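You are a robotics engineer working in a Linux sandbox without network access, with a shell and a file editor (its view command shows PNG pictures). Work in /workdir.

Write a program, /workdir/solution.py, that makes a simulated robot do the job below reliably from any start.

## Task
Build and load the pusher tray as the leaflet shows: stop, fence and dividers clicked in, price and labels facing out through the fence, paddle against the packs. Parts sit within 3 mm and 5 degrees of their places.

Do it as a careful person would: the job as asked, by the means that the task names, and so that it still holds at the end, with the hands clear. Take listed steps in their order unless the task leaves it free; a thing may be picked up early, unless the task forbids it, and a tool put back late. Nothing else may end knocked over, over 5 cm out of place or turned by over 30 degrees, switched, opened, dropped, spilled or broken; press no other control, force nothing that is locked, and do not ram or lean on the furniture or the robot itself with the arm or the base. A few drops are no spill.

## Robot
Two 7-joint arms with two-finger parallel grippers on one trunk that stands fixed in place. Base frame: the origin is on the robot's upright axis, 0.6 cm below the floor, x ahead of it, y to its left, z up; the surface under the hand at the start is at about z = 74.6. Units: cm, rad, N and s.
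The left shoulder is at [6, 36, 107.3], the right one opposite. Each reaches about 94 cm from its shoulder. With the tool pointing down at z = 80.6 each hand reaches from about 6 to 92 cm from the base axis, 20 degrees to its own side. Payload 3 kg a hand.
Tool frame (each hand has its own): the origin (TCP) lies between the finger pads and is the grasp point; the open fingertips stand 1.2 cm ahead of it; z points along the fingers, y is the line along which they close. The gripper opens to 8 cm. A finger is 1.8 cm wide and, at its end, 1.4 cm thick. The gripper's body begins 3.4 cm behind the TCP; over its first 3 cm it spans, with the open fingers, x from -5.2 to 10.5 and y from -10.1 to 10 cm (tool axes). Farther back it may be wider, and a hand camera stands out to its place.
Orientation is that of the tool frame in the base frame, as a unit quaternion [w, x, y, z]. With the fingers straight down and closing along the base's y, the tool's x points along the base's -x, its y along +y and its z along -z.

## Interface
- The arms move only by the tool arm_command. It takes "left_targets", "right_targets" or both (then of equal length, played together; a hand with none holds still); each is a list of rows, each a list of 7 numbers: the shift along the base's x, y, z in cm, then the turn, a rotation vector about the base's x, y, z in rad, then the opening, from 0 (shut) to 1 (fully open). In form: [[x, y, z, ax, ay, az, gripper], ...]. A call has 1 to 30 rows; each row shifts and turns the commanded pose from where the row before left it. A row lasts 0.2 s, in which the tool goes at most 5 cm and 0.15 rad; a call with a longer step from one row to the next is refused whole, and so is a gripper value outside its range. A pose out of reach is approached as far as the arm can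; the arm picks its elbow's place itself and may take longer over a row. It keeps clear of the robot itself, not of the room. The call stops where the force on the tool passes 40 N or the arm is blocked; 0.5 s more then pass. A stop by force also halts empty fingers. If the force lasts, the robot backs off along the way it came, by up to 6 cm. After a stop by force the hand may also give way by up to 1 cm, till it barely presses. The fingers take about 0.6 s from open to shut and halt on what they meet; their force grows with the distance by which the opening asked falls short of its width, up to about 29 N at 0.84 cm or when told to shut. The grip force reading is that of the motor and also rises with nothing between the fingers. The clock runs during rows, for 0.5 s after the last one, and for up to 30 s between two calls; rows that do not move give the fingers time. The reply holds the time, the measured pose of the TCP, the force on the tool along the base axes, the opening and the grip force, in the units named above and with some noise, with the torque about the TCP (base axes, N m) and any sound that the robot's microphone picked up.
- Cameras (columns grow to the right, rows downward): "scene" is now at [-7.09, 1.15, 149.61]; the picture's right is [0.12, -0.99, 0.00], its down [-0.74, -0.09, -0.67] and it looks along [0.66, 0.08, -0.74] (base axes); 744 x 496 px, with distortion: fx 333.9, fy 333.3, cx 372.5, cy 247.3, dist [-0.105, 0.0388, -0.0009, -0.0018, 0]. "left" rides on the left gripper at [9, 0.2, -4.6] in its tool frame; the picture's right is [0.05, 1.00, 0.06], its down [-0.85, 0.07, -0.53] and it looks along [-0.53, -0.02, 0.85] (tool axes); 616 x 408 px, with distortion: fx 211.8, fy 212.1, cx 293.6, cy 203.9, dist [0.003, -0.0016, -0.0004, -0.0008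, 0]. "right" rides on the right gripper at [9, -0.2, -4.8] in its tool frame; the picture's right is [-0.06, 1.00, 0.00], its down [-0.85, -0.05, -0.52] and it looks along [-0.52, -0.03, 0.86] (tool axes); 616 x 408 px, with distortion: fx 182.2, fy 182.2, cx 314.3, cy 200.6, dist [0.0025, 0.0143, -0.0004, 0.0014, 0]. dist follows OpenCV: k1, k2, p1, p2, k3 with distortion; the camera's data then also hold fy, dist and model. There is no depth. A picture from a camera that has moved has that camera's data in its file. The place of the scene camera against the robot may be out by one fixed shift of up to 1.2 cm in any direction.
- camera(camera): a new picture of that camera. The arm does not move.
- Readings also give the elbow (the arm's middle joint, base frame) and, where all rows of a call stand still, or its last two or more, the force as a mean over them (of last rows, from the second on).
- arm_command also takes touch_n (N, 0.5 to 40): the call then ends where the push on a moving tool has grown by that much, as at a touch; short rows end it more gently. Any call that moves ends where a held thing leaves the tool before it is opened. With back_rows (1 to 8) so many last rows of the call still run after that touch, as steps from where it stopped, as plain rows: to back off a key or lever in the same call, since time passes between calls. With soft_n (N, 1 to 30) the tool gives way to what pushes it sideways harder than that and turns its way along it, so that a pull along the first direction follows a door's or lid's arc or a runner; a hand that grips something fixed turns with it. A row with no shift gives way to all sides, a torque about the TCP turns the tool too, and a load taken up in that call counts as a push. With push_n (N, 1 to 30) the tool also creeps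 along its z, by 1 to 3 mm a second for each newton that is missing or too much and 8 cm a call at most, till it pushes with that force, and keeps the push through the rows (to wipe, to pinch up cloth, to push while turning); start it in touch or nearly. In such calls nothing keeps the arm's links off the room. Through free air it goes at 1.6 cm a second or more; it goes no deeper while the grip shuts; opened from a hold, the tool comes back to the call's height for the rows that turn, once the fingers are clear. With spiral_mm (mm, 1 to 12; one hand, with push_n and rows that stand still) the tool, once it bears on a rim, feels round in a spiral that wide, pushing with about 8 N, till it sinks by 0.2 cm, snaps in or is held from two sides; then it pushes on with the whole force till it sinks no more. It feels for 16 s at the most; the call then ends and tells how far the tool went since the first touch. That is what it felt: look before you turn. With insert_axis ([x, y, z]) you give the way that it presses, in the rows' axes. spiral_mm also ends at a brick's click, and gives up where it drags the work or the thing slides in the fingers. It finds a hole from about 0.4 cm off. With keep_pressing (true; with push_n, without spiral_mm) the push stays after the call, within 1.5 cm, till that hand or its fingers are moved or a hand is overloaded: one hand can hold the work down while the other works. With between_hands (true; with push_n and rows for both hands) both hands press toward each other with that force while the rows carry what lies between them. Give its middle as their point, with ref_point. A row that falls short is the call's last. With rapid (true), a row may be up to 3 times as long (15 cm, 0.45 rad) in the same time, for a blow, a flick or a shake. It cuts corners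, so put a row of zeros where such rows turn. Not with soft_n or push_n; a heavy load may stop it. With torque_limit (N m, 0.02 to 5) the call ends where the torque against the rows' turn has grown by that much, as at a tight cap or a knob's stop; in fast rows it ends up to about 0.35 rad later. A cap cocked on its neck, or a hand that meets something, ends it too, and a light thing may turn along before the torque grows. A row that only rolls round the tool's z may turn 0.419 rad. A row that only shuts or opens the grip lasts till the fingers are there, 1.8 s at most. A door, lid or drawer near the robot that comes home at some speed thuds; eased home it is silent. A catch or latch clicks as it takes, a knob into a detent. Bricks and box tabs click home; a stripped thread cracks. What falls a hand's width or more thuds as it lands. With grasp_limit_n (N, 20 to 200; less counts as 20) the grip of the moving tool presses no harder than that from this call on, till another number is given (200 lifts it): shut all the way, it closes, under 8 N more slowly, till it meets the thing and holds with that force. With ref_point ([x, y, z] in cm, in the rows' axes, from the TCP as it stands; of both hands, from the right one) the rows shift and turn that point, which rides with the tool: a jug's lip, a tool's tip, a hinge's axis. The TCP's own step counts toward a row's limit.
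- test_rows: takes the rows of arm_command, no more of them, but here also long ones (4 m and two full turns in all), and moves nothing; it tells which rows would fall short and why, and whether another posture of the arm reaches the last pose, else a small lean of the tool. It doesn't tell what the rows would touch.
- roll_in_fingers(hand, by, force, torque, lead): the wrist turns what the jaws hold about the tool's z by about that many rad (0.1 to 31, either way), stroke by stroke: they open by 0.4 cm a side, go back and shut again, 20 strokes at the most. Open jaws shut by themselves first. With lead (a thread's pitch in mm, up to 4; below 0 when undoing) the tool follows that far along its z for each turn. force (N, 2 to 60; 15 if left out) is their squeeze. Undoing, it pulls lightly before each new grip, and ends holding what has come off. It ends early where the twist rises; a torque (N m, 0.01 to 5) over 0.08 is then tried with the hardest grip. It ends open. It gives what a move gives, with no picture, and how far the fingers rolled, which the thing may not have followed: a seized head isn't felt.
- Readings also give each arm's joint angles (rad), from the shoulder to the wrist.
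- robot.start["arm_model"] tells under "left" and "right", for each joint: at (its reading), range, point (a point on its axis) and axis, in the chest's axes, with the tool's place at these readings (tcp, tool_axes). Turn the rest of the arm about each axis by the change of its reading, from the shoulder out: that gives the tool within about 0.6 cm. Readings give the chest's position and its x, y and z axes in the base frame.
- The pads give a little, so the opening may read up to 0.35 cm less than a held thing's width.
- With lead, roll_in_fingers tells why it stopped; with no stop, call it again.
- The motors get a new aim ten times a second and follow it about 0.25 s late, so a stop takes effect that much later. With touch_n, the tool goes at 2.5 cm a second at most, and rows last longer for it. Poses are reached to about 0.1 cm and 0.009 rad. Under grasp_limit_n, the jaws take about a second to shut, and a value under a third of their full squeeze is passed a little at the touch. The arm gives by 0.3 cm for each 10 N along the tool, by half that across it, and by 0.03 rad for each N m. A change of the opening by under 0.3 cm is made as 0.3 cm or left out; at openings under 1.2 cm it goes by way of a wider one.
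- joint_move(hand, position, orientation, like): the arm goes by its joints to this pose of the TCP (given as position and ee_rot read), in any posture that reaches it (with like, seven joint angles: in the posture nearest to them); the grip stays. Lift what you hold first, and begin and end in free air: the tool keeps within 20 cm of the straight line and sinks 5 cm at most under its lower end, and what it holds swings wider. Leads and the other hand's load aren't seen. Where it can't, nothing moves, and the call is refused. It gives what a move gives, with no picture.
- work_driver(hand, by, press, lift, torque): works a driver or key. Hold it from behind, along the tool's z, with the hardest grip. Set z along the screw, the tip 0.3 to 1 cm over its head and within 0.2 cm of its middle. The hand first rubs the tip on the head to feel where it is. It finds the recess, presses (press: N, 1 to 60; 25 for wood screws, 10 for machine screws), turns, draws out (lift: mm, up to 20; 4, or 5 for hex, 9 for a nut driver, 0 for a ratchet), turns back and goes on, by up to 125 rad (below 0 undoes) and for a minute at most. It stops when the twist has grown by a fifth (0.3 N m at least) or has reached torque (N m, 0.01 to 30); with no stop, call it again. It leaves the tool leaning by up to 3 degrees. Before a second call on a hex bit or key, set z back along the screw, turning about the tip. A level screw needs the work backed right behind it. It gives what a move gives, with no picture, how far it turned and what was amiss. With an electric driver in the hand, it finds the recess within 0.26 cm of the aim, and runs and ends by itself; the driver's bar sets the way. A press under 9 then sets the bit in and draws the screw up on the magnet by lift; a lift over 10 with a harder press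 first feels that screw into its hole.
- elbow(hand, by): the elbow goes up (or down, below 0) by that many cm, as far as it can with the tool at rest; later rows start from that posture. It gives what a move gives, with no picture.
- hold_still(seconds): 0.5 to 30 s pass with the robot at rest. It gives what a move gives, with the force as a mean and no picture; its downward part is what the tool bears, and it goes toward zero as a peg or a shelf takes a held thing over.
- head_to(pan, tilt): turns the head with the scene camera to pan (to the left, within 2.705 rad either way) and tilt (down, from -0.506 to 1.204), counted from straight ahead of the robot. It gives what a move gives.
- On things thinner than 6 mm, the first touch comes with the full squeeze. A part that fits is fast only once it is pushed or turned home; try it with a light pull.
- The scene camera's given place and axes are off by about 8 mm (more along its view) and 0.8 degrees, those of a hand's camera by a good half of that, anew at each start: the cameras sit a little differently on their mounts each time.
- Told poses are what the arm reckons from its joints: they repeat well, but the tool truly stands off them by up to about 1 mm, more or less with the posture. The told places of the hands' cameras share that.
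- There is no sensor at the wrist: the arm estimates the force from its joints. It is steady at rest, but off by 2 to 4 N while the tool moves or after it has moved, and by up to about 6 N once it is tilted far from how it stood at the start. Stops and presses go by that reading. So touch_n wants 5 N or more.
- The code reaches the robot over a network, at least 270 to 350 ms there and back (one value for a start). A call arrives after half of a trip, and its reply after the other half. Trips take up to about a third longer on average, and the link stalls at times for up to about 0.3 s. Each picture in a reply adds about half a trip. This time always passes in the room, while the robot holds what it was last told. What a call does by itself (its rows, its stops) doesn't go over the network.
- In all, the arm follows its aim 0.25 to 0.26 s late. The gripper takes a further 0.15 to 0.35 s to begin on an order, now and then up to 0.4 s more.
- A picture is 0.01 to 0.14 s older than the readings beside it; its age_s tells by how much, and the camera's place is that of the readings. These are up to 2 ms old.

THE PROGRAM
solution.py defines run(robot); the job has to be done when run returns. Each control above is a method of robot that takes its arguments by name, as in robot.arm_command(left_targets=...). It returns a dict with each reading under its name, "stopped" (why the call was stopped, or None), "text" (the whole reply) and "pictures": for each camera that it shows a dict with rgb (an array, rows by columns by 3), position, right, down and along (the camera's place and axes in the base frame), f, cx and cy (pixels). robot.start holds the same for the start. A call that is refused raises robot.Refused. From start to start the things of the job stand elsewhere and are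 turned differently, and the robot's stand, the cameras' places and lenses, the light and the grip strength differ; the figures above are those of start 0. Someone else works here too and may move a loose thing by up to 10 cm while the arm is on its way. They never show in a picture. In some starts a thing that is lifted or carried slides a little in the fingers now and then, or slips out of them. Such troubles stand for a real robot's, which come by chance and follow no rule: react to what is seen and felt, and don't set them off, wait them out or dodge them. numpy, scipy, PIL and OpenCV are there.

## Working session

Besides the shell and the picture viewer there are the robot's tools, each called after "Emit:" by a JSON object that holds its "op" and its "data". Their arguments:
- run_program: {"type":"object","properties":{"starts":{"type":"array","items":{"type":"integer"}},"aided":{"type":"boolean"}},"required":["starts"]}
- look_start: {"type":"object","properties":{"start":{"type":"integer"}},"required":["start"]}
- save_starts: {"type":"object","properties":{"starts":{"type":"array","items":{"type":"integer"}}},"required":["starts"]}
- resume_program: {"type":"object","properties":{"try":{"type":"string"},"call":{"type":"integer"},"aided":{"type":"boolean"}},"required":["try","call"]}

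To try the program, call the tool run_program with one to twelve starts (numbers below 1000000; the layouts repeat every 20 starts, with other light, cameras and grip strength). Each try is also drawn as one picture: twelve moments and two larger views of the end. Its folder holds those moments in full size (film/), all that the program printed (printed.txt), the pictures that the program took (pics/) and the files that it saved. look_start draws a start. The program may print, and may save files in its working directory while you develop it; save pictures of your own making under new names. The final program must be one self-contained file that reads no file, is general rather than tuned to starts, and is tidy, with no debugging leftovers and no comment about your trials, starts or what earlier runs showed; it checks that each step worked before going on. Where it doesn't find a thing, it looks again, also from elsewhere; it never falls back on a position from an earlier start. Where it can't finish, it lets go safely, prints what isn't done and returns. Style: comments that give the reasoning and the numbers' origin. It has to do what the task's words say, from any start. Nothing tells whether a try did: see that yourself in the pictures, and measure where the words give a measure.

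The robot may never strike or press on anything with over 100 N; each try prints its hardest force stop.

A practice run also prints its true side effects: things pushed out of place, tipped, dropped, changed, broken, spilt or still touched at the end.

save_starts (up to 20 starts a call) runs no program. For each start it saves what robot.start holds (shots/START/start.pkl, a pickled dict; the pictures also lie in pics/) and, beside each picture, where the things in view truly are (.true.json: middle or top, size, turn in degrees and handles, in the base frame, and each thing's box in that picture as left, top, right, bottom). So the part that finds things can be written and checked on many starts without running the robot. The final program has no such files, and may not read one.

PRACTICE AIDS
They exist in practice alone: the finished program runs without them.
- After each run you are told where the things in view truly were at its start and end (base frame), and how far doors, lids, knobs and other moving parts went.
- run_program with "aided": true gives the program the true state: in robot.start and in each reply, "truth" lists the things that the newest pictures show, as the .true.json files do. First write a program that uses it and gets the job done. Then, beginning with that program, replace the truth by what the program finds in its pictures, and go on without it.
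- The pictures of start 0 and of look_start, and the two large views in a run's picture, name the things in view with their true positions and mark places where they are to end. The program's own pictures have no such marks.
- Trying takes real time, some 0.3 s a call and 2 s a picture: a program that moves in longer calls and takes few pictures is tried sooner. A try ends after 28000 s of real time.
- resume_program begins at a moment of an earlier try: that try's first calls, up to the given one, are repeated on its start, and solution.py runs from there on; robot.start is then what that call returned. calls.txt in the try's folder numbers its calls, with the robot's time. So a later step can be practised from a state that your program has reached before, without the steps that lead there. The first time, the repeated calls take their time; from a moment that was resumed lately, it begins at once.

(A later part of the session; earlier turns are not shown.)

View /workdir/tmp/m.png

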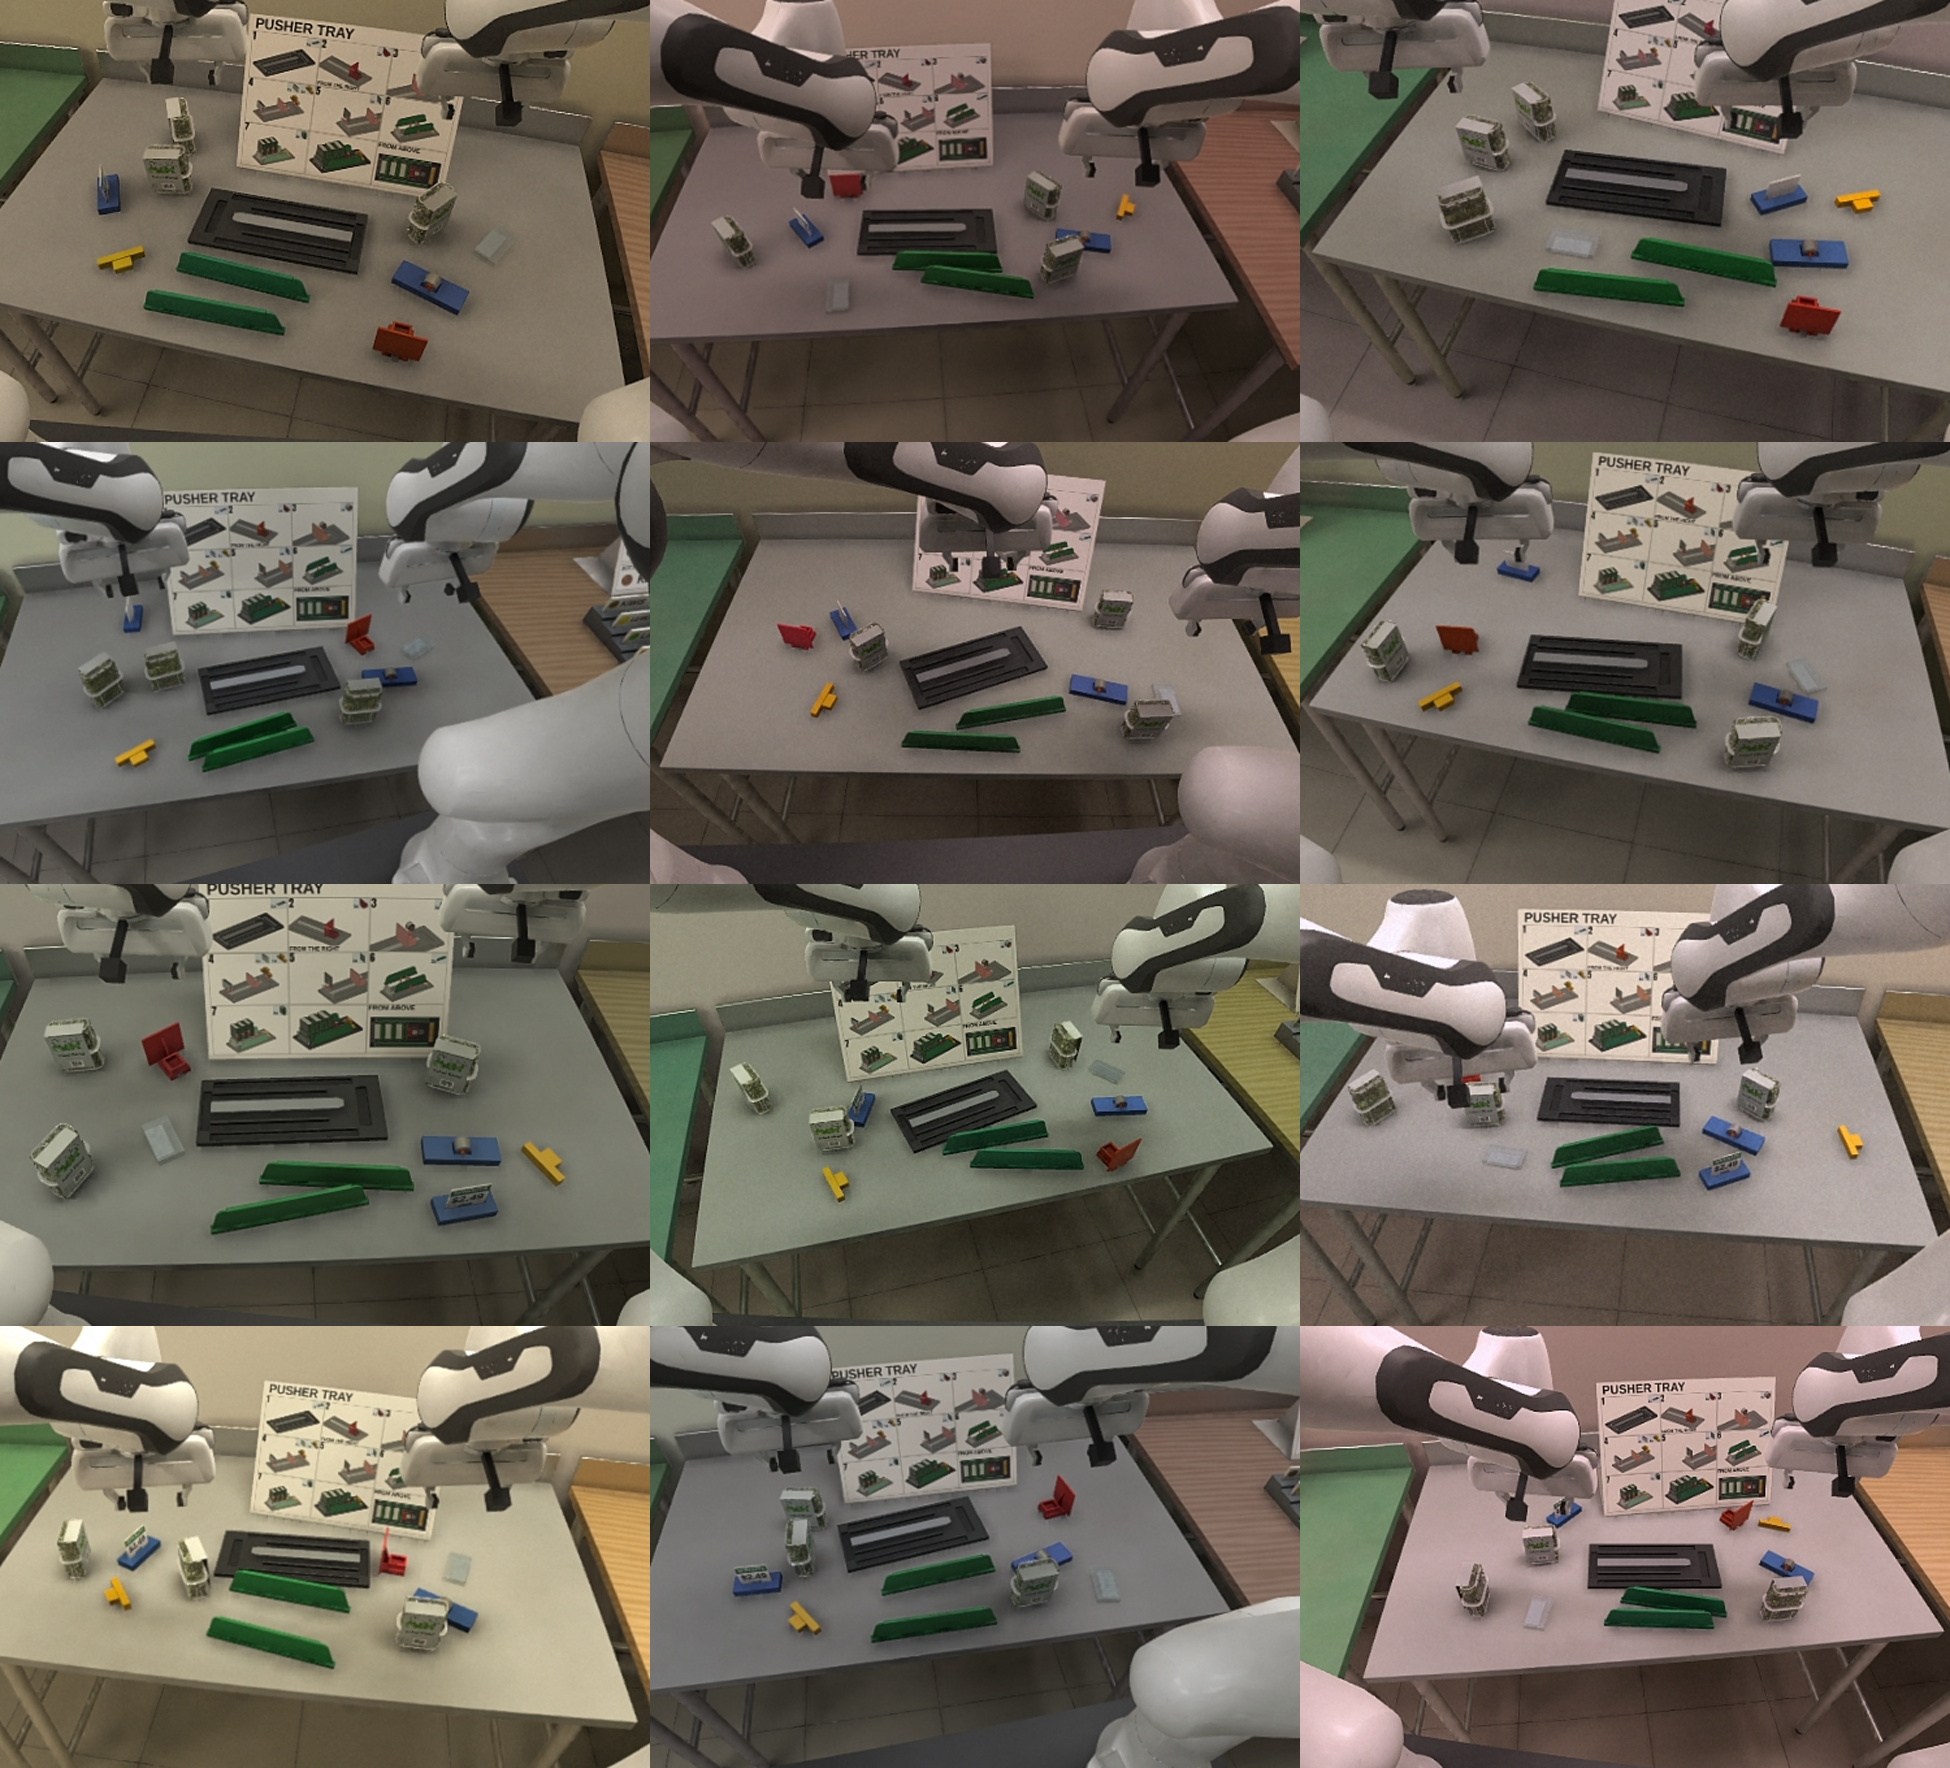

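```bash
mkdir -p /workdir/dev && cd /workdir && cat > dev/base.py <<'EOF'
import numpy as np, cv2, pickle, json, time, os
from scipy.spatial.transform import Rotation as Rot
def unit(v):
    v=np.asarray(v,float); return v/np.linalg.norm(v)
def Rz(a): return Rot.from_rotvec([0,0,a]).as_matrix()
def Rv(v): return Rot.from_rotvec(v).as_matrix()
def q2R(q): return Rot.from_quat([q[1],q[2],q[3],q[0]]).as_matrix()
DOWN=np.diag([-1.,1,-1])
rad=np.radians
class Bot:
    def __init__(s,robot):
        s.r=robot; s.last=robot.start; s.grip={}
        s.mount={}
        s.truth={}
        s.note(robot.start)
        for h in('left','right'):
            s.grip[h]=1.0 if robot.start[h+'_grip_force']<3 and robot.start[h+'_width']>7.5 else (0.0 if robot.start[h+'_grip_force']>3 else robot.start[h+'_width']/8)
            r=robot.start if h in robot.start['pictures'] else robot.camera(camera=h)
            s.note(r)
            pic=r['pictures'][h]
            p,R=s.pose(h)
            s.mount[h]=(R.T@(pic['position']-p),R.T@np.array([pic['right'],pic['down'],pic['along']]).T)
    def note(s,r):
        if 'left_position' in r: s.last=r
        if r.get('truth'): s.tr=r['truth']
    def pose(s,h): return np.array(s.last[h+'_position'],float),q2R(s.last[h+'_ee_rot'])
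    def rows(s,h,p,R,g=None,step=4.5,astep=0.14,frm=None):
        p0,R0=frm or s.pose(h)
        if g is not None: s.grip[h]=g
        d=np.asarray(p,float)-p0; w=Rot.from_matrix(R@R0.T).as_rotvec()
        n=int(max(1,np.ceil(np.linalg.norm(d)/step),np.ceil(np.linalg.norm(w)/astep)))
        return [[*map(float,d/n),*map(float,w/n),s.grip[h]] for _ in range(n)]
    def go(s,h,p=None,R=None,g=None,step=4.5,astep=0.14,quiet=False,**kw):
        p0,R0=s.pose(h)
        p=p0 if p is None else np.asarray(p,float); R=R0 if R is None else R
        rows=s.rows(h,p,R,g,step,astep)
        for i in range(0,len(rows),30):
            r=s.r.arm_command(**{h+'_targets':rows[i:i+30]},**kw); s.note(r)
            if r['stopped']: break
        p1,R1=s.pose(h)
        if not quiet: print('go',h,'t',r['time'],'at',p1.round(2),'err',(p1-p).round(2),round(float(np.degrees(Rot.from_matrix(R1@R.T).magnitude())),1),'F',r[h+'_wrist_force'],'w',r[h+'_width'],r[h+'_grip_force'],'stop',r['stopped'],[l for l in r['text'].split('\n') if 'ound' in l])
        return r
    def cam(s,h):
        r=s.r.camera(camera=h); s.note(r); return r['pictures'][h]
    def view_pose(s,h,target,az,el,dist):
        # camera looks along azimuth az, el below the horizontal
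        a=np.array([np.cos(el)*np.cos(az),np.cos(el)*np.sin(az),-np.sin(el)])
        right=np.array([-np.sin(az),np.cos(az),0]); down=np.cross(a,right)
        C=np.array([right,down,a]).T
        t,M=s.mount[h]
        R=Rot.from_matrix(C@M.T).as_matrix()
        return np.asarray(target)-a*dist-R@t,R
EOF
cat > dev/e1.py <<'EOF'
def run(robot):
    b=Bot(robot)
    print(robot.start['truth'] if 'truth' in robot.start else None)
    print(os.getcwd(), os.cpu_count())
    h='left'
    c=np.array([87,-7,88.7]); az=rad(14)
    side=np.array([-np.sin(az),np.cos(az),0]); fw=np.array([np.cos(az),np.sin(az),0])
    b.go('right',[45,-45,110])
    p,R=b.view_pose(h,c,az,rad(25),24)
    r=b.go(h,p,R); print(r['text']); print(r.keys(), r['pictures'].keys())
    r=robot.camera(camera=h); print(r['text'],r.keys())
    for dz in (7,-1,-7):
        for dy in (13,0,-13):
            p,R=b.view_pose(h,c+side*dy+[0,0,dz]+fw*dz*0.36,az,rad(25),15)
            b.go(h,p,R); b.cam(h)
EOF
cat dev/base.py dev/e1.py > solution.py
```

```text
(no output)
```

Emit:
{"op": "run_program", "data": {"starts": [0], "aided": true}}

```text
start 0: the program ran to its end; ended at 27 s after 21 calls; force stops 0; side effects: none; picture: runs/002_start0/film.png
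truly, at the start (base frame, cm): pusher track middle [60.4, -0.3, 75.6], turned -83.0 degrees; pusher paddle middle [78.4, -19.4, 78.1], turned 46.0 degrees; coil spring middle [63.2, -31.2, 76.6], turned 59.0 degrees; sprout price card middle [75.1, 23.2, 77.6], turned -34.0 degrees; slim sprout pack middle [50.5, -27.5, 79.3], turned 103.0 degrees; slim sprout pack middle [60.1, 25.0, 79.3], turned -77.0 degrees; slim sprout pack middle [45.5, 35.7, 79.3], turned -173.0 degrees; rear stop middle [78.8, -30.3, 75.4], turned -10.0 degrees; clear fence middle [44.3, 22.5, 75.2], turned -92.0 degrees; lane divider middle [44.7, -2.6, 77.3], turned -85.0 degrees; lane divider middle [49.3, -5.3, 77.3], turned -93.0 degrees; spring holder middle [63.2, -31.2, 75.4], turned -121.0 degrees; card holder middle [75.0, 23.1, 75.4], turned -34.0 degrees; leaflet middle [91.3, -6.2, 88.7], turned -76.0 degrees
truly, at the end (base frame, cm): pusher track middle [60.4, -0.3, 75.6], turned -83.0 degrees; pusher paddle middle [78.4, -19.4, 78.1], turned 46.0 degrees; coil spring middle [63.2, -31.2, 76.6], turned 59.0 degrees; sprout price card middle [75.1, 23.2, 77.6], turned -34.0 degrees; slim sprout pack middle [50.5, -27.5, 79.3], turned 103.0 degrees; slim sprout pack middle [60.1, 25.0, 79.3], turned -77.0 degrees; slim sprout pack middle [45.5, 35.7, 79.3], turned -173.0 degrees; rear stop middle [78.8, -30.3, 75.4], turned -10.0 degrees; clear fence middle [44.3, 22.5, 75.2], turned -92.0 degrees; lane divider middle [44.7, -2.6, 77.3], turned -85.0 degrees; lane divider middle [49.3, -5.3, 77.3], turned -93.0 degrees; leaflet middle [91.3, -6.2, 88.7], turned -76.0 degrees; spring holder middle [63.2, -31.2, 75.4], turned -121.0 degrees; card holder middle [75.0, 23.1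, 75.4], turned -34.0 degrees
0.01] err [0.09 0.07 0.01] 0.0 F [0.3, 0.1, 1.1] w 7.99 0.0 stop None []
go left t 6.2 at [75.91 -9.97 99.99] err [0.04 0.21 0.1 ] 0.3 F [0.4, -3.3, -1.3] w 7.99 0.0 stop None []
time: 6.2
left_position: [75.91, -9.97, 99.99]
left_ee_rot: [0.277, -0.102, 0.953, 0.069]
left_wrist_force: [0.4, -3.3, -1.3]
left_ft_torque: [0.04, 0.06, 0.16]
left_width: 7.99
left_grip_force: 0.0
left_joint angles: [0.625, 0.916, 0.077, 0.97, -0.651, 1.025, 1.157]
left_elbow: [29.99, 17.89, 120.0]
right_position: [45.11, -44.91, 110.01]
right_ee_rot: [0.0, 0.0, 1.0, 0.0]
right_wrist_force: [-0.5, -0.7, -0.1]
right_ft_torque: [0.13, -0.14, 0.09]
right_width: 7.99
right_grip_force: 0.1
right_joint angles: [-0.072, -0.478, -0.136, 2.473, -0.07, 1.145, -0.164]
right_elbow: [-1.39, -36.6, 139.08]
left joints allow a turn about the tool's z of: [4.887, -1.047]
chest position: [-0.01, -0.01, 107.29]
chest axes: [[1.0, 0.0, 0.0], [0.0, 1.0, 0.0], [0.0, 0.0, 1.0]]
head pan, tilt: [0.122, 0.838]
dict_keys(['stopped', 'text', 'time', 'left_position', 'left_ee_rot', 'left_wrist_force', 'left_ft_torque', 'left_width', 'left_grip_force', 'left_joint angles', 'left_elbow', 'right_position', 'right_ee_rot', 'right_wrist_force', 'right_ft_torque', 'right_width', 'right_grip_force', 'right_joint angles', 'right_elbow', "left joints allow a turn about the tool's z of", 'chest position', 'chest axes', 'head pan, tilt', 'truth', 'pictures']) dict_keys([])
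taken dict_keys(['stopped', 'text', 'taken', 'truth', 'pictures'])
go left t 9.0 at [ 82.98   4.81 102.96] err [-0.11 -0.21 -0.13] 0.3 F [1.3, -1.2, -0.9] w 7.99 0.1 stop None []
go left t 11.7 at [ 84.57  -1.32 103.01] err [-1.66  6.27 -0.08] 0.2 F [0.0, -2.8, -1.0] w 7.99 0.1 stop None []
go left t 13.3 at [ 84.57  -1.3  103.  ] err [-4.81 18.91 -0.09] 0.2 F [0.0, -2.6, -1.0] w 7.99 0.0 stop None []
go left t 15.6 at [80.3   4.33 95.12] err [0.01 0.01 0.03] 0.1 F [0.0, -3.5, -1.1] w 7.99 0.2 stop None []
go left t 17.6 at [82.72 -5.58 95.05] err [-0.72  2.71 -0.04] 0.2 F [0.7, -2.2, -0.6] w 7.99 0.0 stop None []
go left t 19.6 at [82.68 -5.65 95.02] err [-3.9  15.26 -0.07] 0.2 F [0.7, -2.5, -0.6] w 7.99 0.0 stop None []
go left t 21.9 at [78.15  3.79 89.11] err [-0.05 -0.01  0.02] 0.3 F [-0.3, -3.7, -0.8] w 7.99 0.1 stop None []
go left t 24.3 at [81.11 -7.77 89.1 ] err [-0.23  1.04  0.01] 0.3 F [1.0, -2.0, -1.1] w 7.99 0.1 stop None []
go left t 26.0 at [81.08 -7.77 89.13] err [-3.41 13.66  0.04] 0.3 F [0.5, -2.9, -1.6] w 7.99 0.0 stop None []
```

```bash
cd /workdir && ls runs/002_start0 runs/002_start0/*/ ; cut -c1-300 runs/002_start0/printed.txt | head -4; cat runs/002_start0/calls.txt | cut -c1-200| head -8
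```

```text
runs/002_start0:
calls.txt
film
film.png
pics
printed.txt
solution.py

runs/002_start0/film/:
00_0s.png
01_0s.png
02_6s.png
03_6s.png
04_12s.png
05_12s.png
06_18s.png
07_18s.png
08_24s.png
09_24s.png
10_27s.png
11_27s.png

runs/002_start0/pics/:
000_left.json
000_left.png
000_right.json
000_right.png
000_scene.json
000_scene.png
004_left.json
004_left.png
006_left.json
006_left.png
009_left.json
009_left.png
011_left.json
011_left.png
013_left.json
013_left.png
016_left.json
016_left.png
018_left.json
018_left.png
020_left.json
020_left.png
023_left.json
023_left.png
025_left.json
025_left.png
[{'name': 'pusher track', 'centre': [60.4, -0.3, 75.6], 'size': [29.5, 13.0, 1.9], 'yaw': -83.0, 'tilt': 0, 'foot_top_z': [74.6, 76.5]}, {'name': 'pusher paddle', 'centre': [78.4, -19.4, 78.1], 'size': [4.9, 7.1, 7.1], 'yaw': 46.0, 'tilt': 0, 'foot_top_z': [74.6, 81.7]}, {'name': 'coil spring', 'cen
/workdir/runs/002_start0 2
go right t 2.6 at [ 45.09 -44.93 110.01] err [0.09 0.07 0.01] 0.0 F [0.3, 0.1, 1.1] w 7.99 0.0 stop None []
go left t 6.2 at [75.91 -9.97 99.99] err [0.04 0.21 0.1 ] 0.3 F [0.4, -3.3, -1.3] w 7.99 0.0 stop None []
1 2.6 s arm_command
2 6.2 s arm_command
3 6.5 s camera
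4 9.0 s arm_command
5 9.3 s camera
6 11.7 s arm_command
7 12.0 s camera
8 13.3 s arm_command
```

View /workdir/runs/002_start0/film.png

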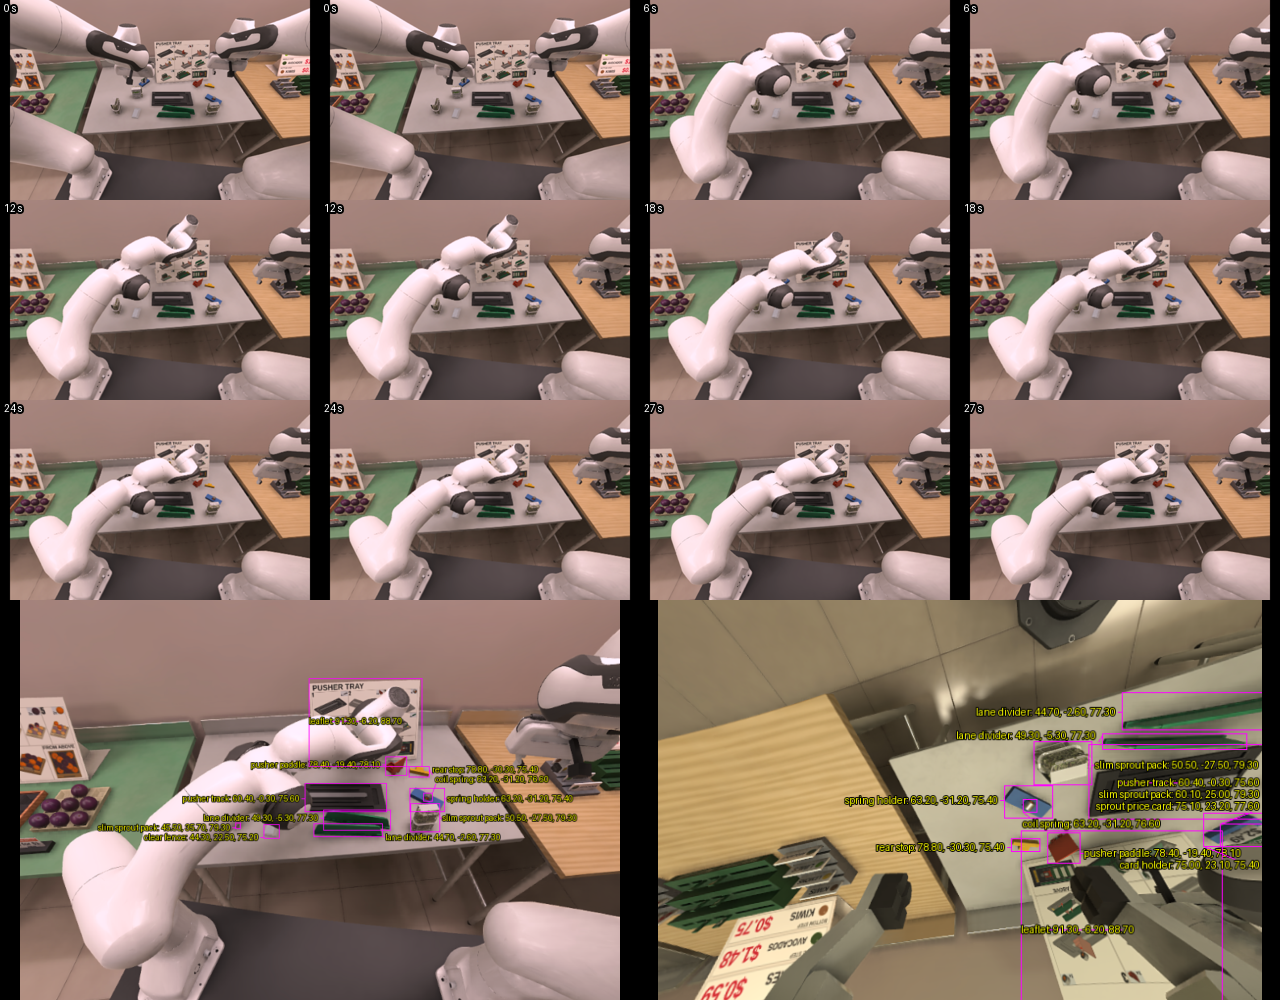

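```bash
cd /workdir && cat > dev/mont.py <<'EOF'
import sys,cv2,numpy as np,glob,argparse
ap=argparse.ArgumentParser(); ap.add_argument('f',nargs='+'); ap.add_argument('-c',type=int,default=3); ap.add_argument('-s',type=float,default=1); ap.add_argument('-r',action='store_true'); ap.add_argument('--crop',default=None); ap.add_argument('-o',default='/workdir/tmp/m.png'); ap.add_argument('-g',type=float,default=1)
a=ap.parse_args()
ims=[]
for f in a.f:
    im=cv2.imread(f)
    if a.crop:
        x0,y0,x1,y1=map(int,a.crop.split(',')); im=im[y0:y1,x0:x1]
    if a.r: im=im[::-1,::-1].copy()
    if a.g!=1: im=(255*(im/255.)**a.g).astype(np.uint8)
    im=cv2.resize(im,None,fx=a.s,fy=a.s,interpolation=cv2.INTER_CUBIC if a.s>=1 else cv2.INTER_AREA)
    p=f.split('/'); cv2.putText(im,(p[1] if len(p)>2 else '')+' '+p[-1][:-4],(3,14),0,0.45,(255,255,0),1)
    ims.append(im)
H=max(i.shape[0] for i in ims); W=max(i.shape[1] for i in ims)
ims=[np.pad(i,((0,H-i.shape[0]),(0,W-i.shape[1]),(0,0))) for i in ims]
while len(ims)%a.c: ims.append(np.zeros_like(ims[0]))
cv2.imwrite(a.o,np.vstack([np.hstack(ims[i:i+a.c]) for i in range(0,len(ims),a.c)]))
EOF
python3 dev/mont.py -r -c 2 -s 1.6 runs/002_start0/pics/0{04,06,09,16,20,23}_left.png
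```

```text
(no output)
```

View /workdir/tmp/m.png

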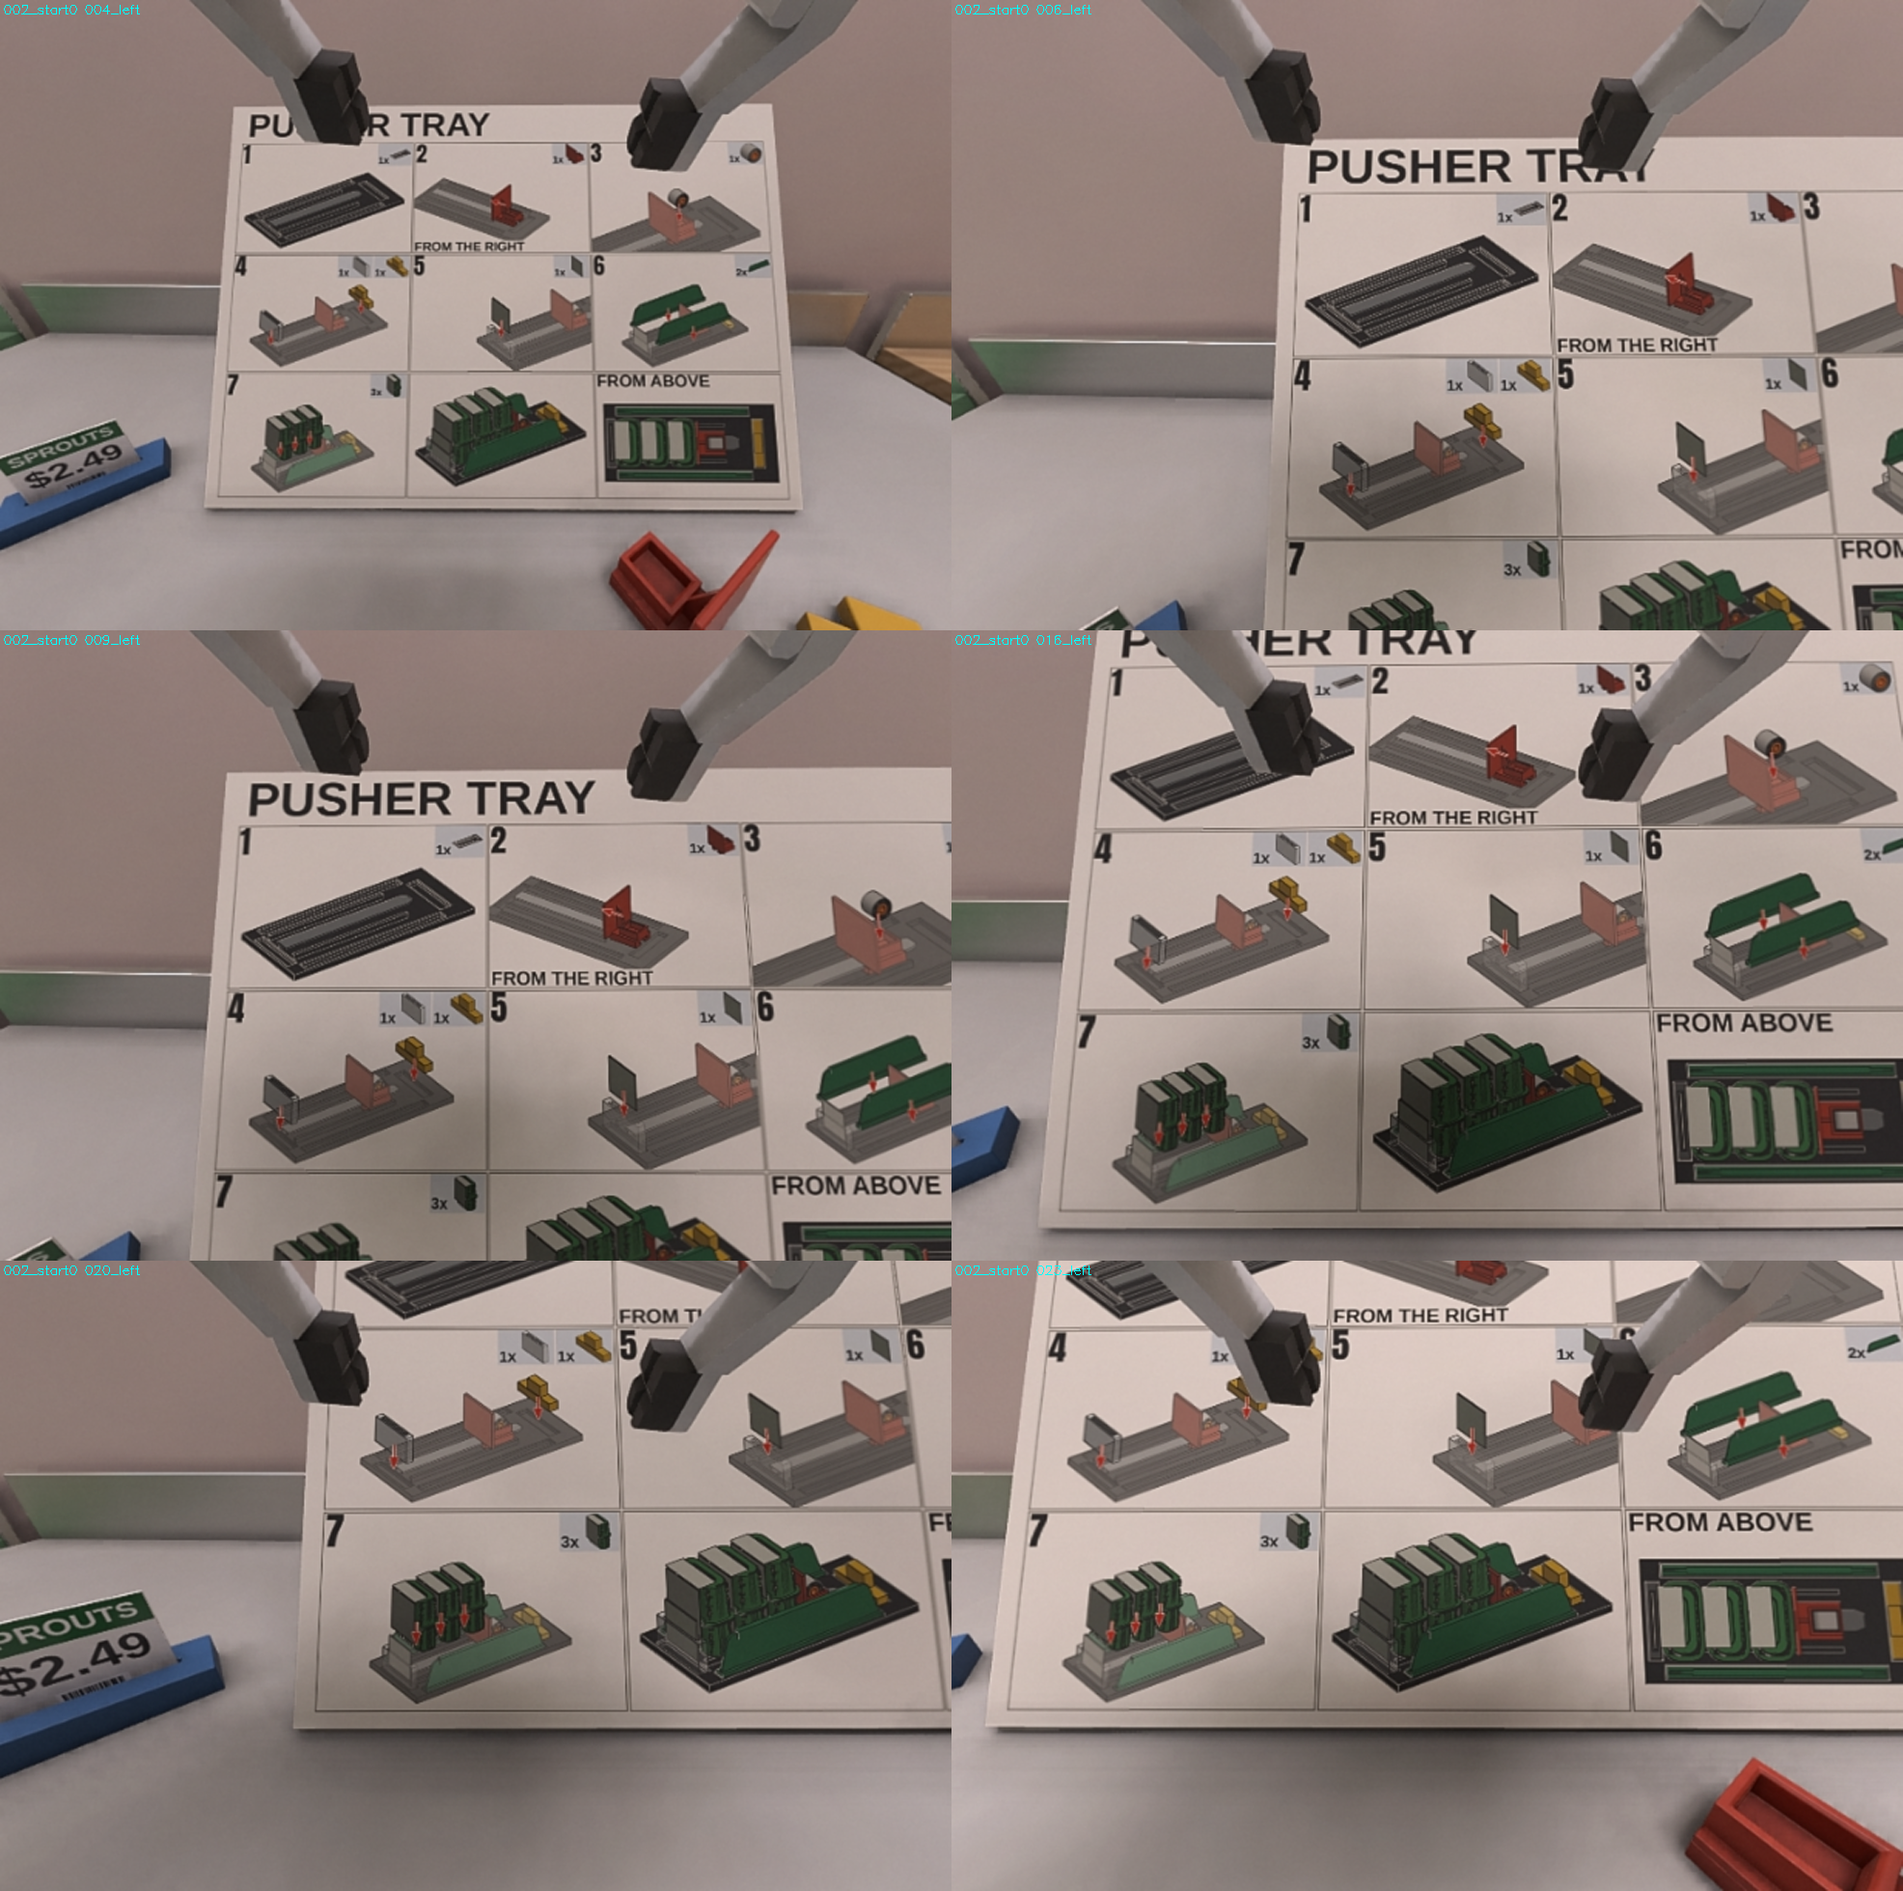

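```bash
cd /workdir && python3 -c "
import pickle,cv2,numpy as np
from scipy.spatial.transform import Rotation as Rot
for s in range(20):
    d=pickle.load(open(f'shots/{s}/start.pkl','rb'))
    o=[]
    for c in ('left','right'):
        p=d['pictures'][c]; g=cv2.cvtColor(p['rgb'],cv2.COLOR_RGB2GRAY).astype(float)
        a=cv2.GaussianBlur(g,(0,0),0.6); b=cv2.GaussianBlur(g,(0,0),2)
        ga=np.hypot(*np.gradient(a)); gb=np.hypot(*np.gradient(b))
        q=d[c+'_ee_rot'];R=Rot.from_quat(q[1:]+q[:1]).as_matrix()
        o.append('%s f%.0f c(%.0f,%.0f) sharp %.2f noise %.1f mean %.0f t%s a%s'%(c[0],p['f'],p['cx'],p['cy'],np.percentile(ga,99.5)/np.percentile(gb,99.5),1.48*np.median(abs(g-cv2.GaussianBlur(g,(0,0),1.5))),g.mean(),(R.T@(p['position']-d[c+'_position'])).round(1),(R.T@p['along']).round(2)))
    print(s,*o)
"
python3 dev/mont.py -r -c 3 -s 1 shots/{1,2,3,4,5,10}/pics/000_{left,right}.png
```

```text
0 l f212 c(294,204) sharp 2.19 noise 1.0 mean 127 t[ 9.1  0.2 -4.7] a[-0.53 -0.02  0.85] r f182 c(314,201) sharp 1.74 noise 2.3 mean 122 t[ 9.1 -0.2 -4.7] a[-0.52 -0.03  0.85]
1 l f230 c(310,203) sharp 2.23 noise 1.4 mean 117 t[ 9.1  0.3 -4.7] a[-0.52 -0.04  0.85] r f196 c(305,200) sharp 2.32 noise 1.4 mean 113 t[ 9.2 -0.4 -4.4] a[-0.56  0.01  0.83]
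2 l f223 c(314,204) sharp 2.14 noise 1.6 mean 103 t[ 8.7 -0.4 -4.7] a[-0.53 -0.02  0.85] r f215 c(295,205) sharp 2.32 noise 1.2 mean 124 t[ 8.6 -0.1 -4.4] a[-0.5   0.06  0.86]
3 l f165 c(305,204) sharp 2.32 noise 1.2 mean 102 t[ 9.2  0.3 -4.8] a[-0.63  0.04  0.77] r f214 c(314,194) sharp 2.05 noise 1.3 mean 105 t[ 9.2  0.6 -4.7] a[-0.49 -0.03  0.87]
4 l f197 c(305,208) sharp 2.43 noise 1.4 mean 122 t[ 9.4 -0.4 -5. ] a[-0.56 -0.07  0.83] r f268 c(309,209) sharp 2.01 noise 1.8 mean 91 t[ 8.7  0.  -4.3] a[-0.57 -0.06  0.82]
5 l f198 c(316,197) sharp 2.34 noise 2.4 mean 99 t[ 8.6 -0.  -4.9] a[-0.54  0.06  0.84] r f181 c(305,206) sharp 1.91 noise 1.0 mean 95 t[ 8.8  0.2 -4.4] a[-0.55  0.02  0.83]
6 l f196 c(306,206) sharp 2.51 noise 2.1 mean 111 t[ 8.9  0.2 -5. ] a[-0.52  0.04  0.85] r f191 c(314,210) sharp 2.04 noise 1.1 mean 93 t[ 9.1  0.4 -4.9] a[-0.51  0.06  0.86]
7 l f239 c(303,208) sharp 1.88 noise 1.3 mean 107 t[ 8.9  0.5 -4.5] a[-0.54 -0.04  0.84] r f190 c(296,205) sharp 2.35 noise 1.4 mean 107 t[ 9.2  0.2 -4.9] a[-0.62 -0.01  0.79]
8 l f204 c(313,202) sharp 1.93 noise 1.6 mean 131 t[ 8.9  0.2 -4.8] a[-0.55  0.06  0.83] r f190 c(320,207) sharp 2.08 noise 1.3 mean 120 t[ 8.6  0.5 -4.3] a[-0.61  0.    0.79]
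9 l f200 c(310,197) sharp 2.43 noise 1.4 mean 94 t[ 9.  -0.4 -5. ] a[-0.61  0.05  0.79] r f219 c(309,206) sharp 2.53 noise 1.4 mean 84 t[ 8.4 -0.1 -4.4] a[-0.57  0.02  0.82]
10 l f187 c(303,209) sharp 2.19 noise 1.9 mean 107 t[ 9.1 -0.1 -4.7] a[-0.6   0.01  0.8 ] r f251 c(310,202) sharp 2.37 noise 1.2 mean 113 t[ 9.3  0.4 -4.7] a[-0.51  0.06  0.86]
11 l f209 c(296,204) sharp 1.92 noise 1.6 mean 95 t[ 8.4 -0.2 -4.5] a[-0.53  0.06  0.85] r f212 c(307,203) sharp 2.16 noise 1.3 mean 94 t[ 9.2 -0.  -4.9] a[-0.53 -0.01  0.85]
12 l f180 c(299,201) sharp 1.79 noise 2.2 mean 92 t[ 8.8  0.6 -4.9] a[-0.53  0.05  0.85] r f283 c(305,203) sharp 1.97 noise 1.1 mean 83 t[ 8.8 -0.2 -4.3] a[-0.51 -0.06  0.86]
13 l f184 c(315,204) sharp 2.04 noise 0.9 mean 98 t[ 8.7 -0.1 -5. ] a[-0.58  0.06  0.81] r f210 c(314,207) sharp 1.86 noise 1.1 mean 93 t[ 8.9 -0.6 -5. ] a[-0.57 -0.05  0.82]
14 l f200 c(296,196) sharp 1.85 noise 1.1 mean 110 t[ 9.2  0.1 -5. ] a[-0.61 -0.03  0.79] r f211 c(301,216) sharp 1.98 noise 1.3 mean 133 t[ 9.1 -0.2 -5. ] a[-0.5  -0.    0.87]
15 l f209 c(301,202) sharp 2.01 noise 1.0 mean 95 t[ 9.4  0.1 -4.9] a[-0.49  0.    0.87] r f201 c(294,201) sharp 2.34 noise 1.6 mean 96 t[ 8.5 -0.2 -4.5] a[-0.62 -0.04  0.78]
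16 l f213 c(304,210) sharp 2.74 noise 1.2 mean 114 t[ 9.4 -0.2 -4.7] a[-0.59  0.02  0.81] r f180 c(314,207) sharp 2.10 noise 1.3 mean 117 t[ 8.3 -0.4 -4.4] a[-0.6   0.01  0.8 ]
17 l f206 c(307,208) sharp 1.80 noise 1.9 mean 131 t[ 8.6 -0.2 -4.8] a[-0.59 -0.01  0.81] r f220 c(322,208) sharp 2.12 noise 1.9 mean 143 t[ 9.1 -0.5 -4.8] a[-0.54 -0.01  0.84]
18 l f184 c(311,197) sharp 1.88 noise 1.1 mean 133 t[ 8.8  0.6 -4.7] a[-0.6   0.02  0.8 ] r f198 c(293,215) sharp 2.16 noise 1.5 mean 129 t[ 8.9  0.2 -4.7] a[-0.59 -0.01  0.81]
19 l f203 c(306,198) sharp 2.44 noise 1.2 mean 112 t[ 9.2  0.4 -5.1] a[-0.53 -0.04  0.84] r f208 c(318,208) sharp 2.17 noise 2.3 mean 108 t[ 8.9  0.6 -4.3] a[-0.58  0.04  0.81]
```

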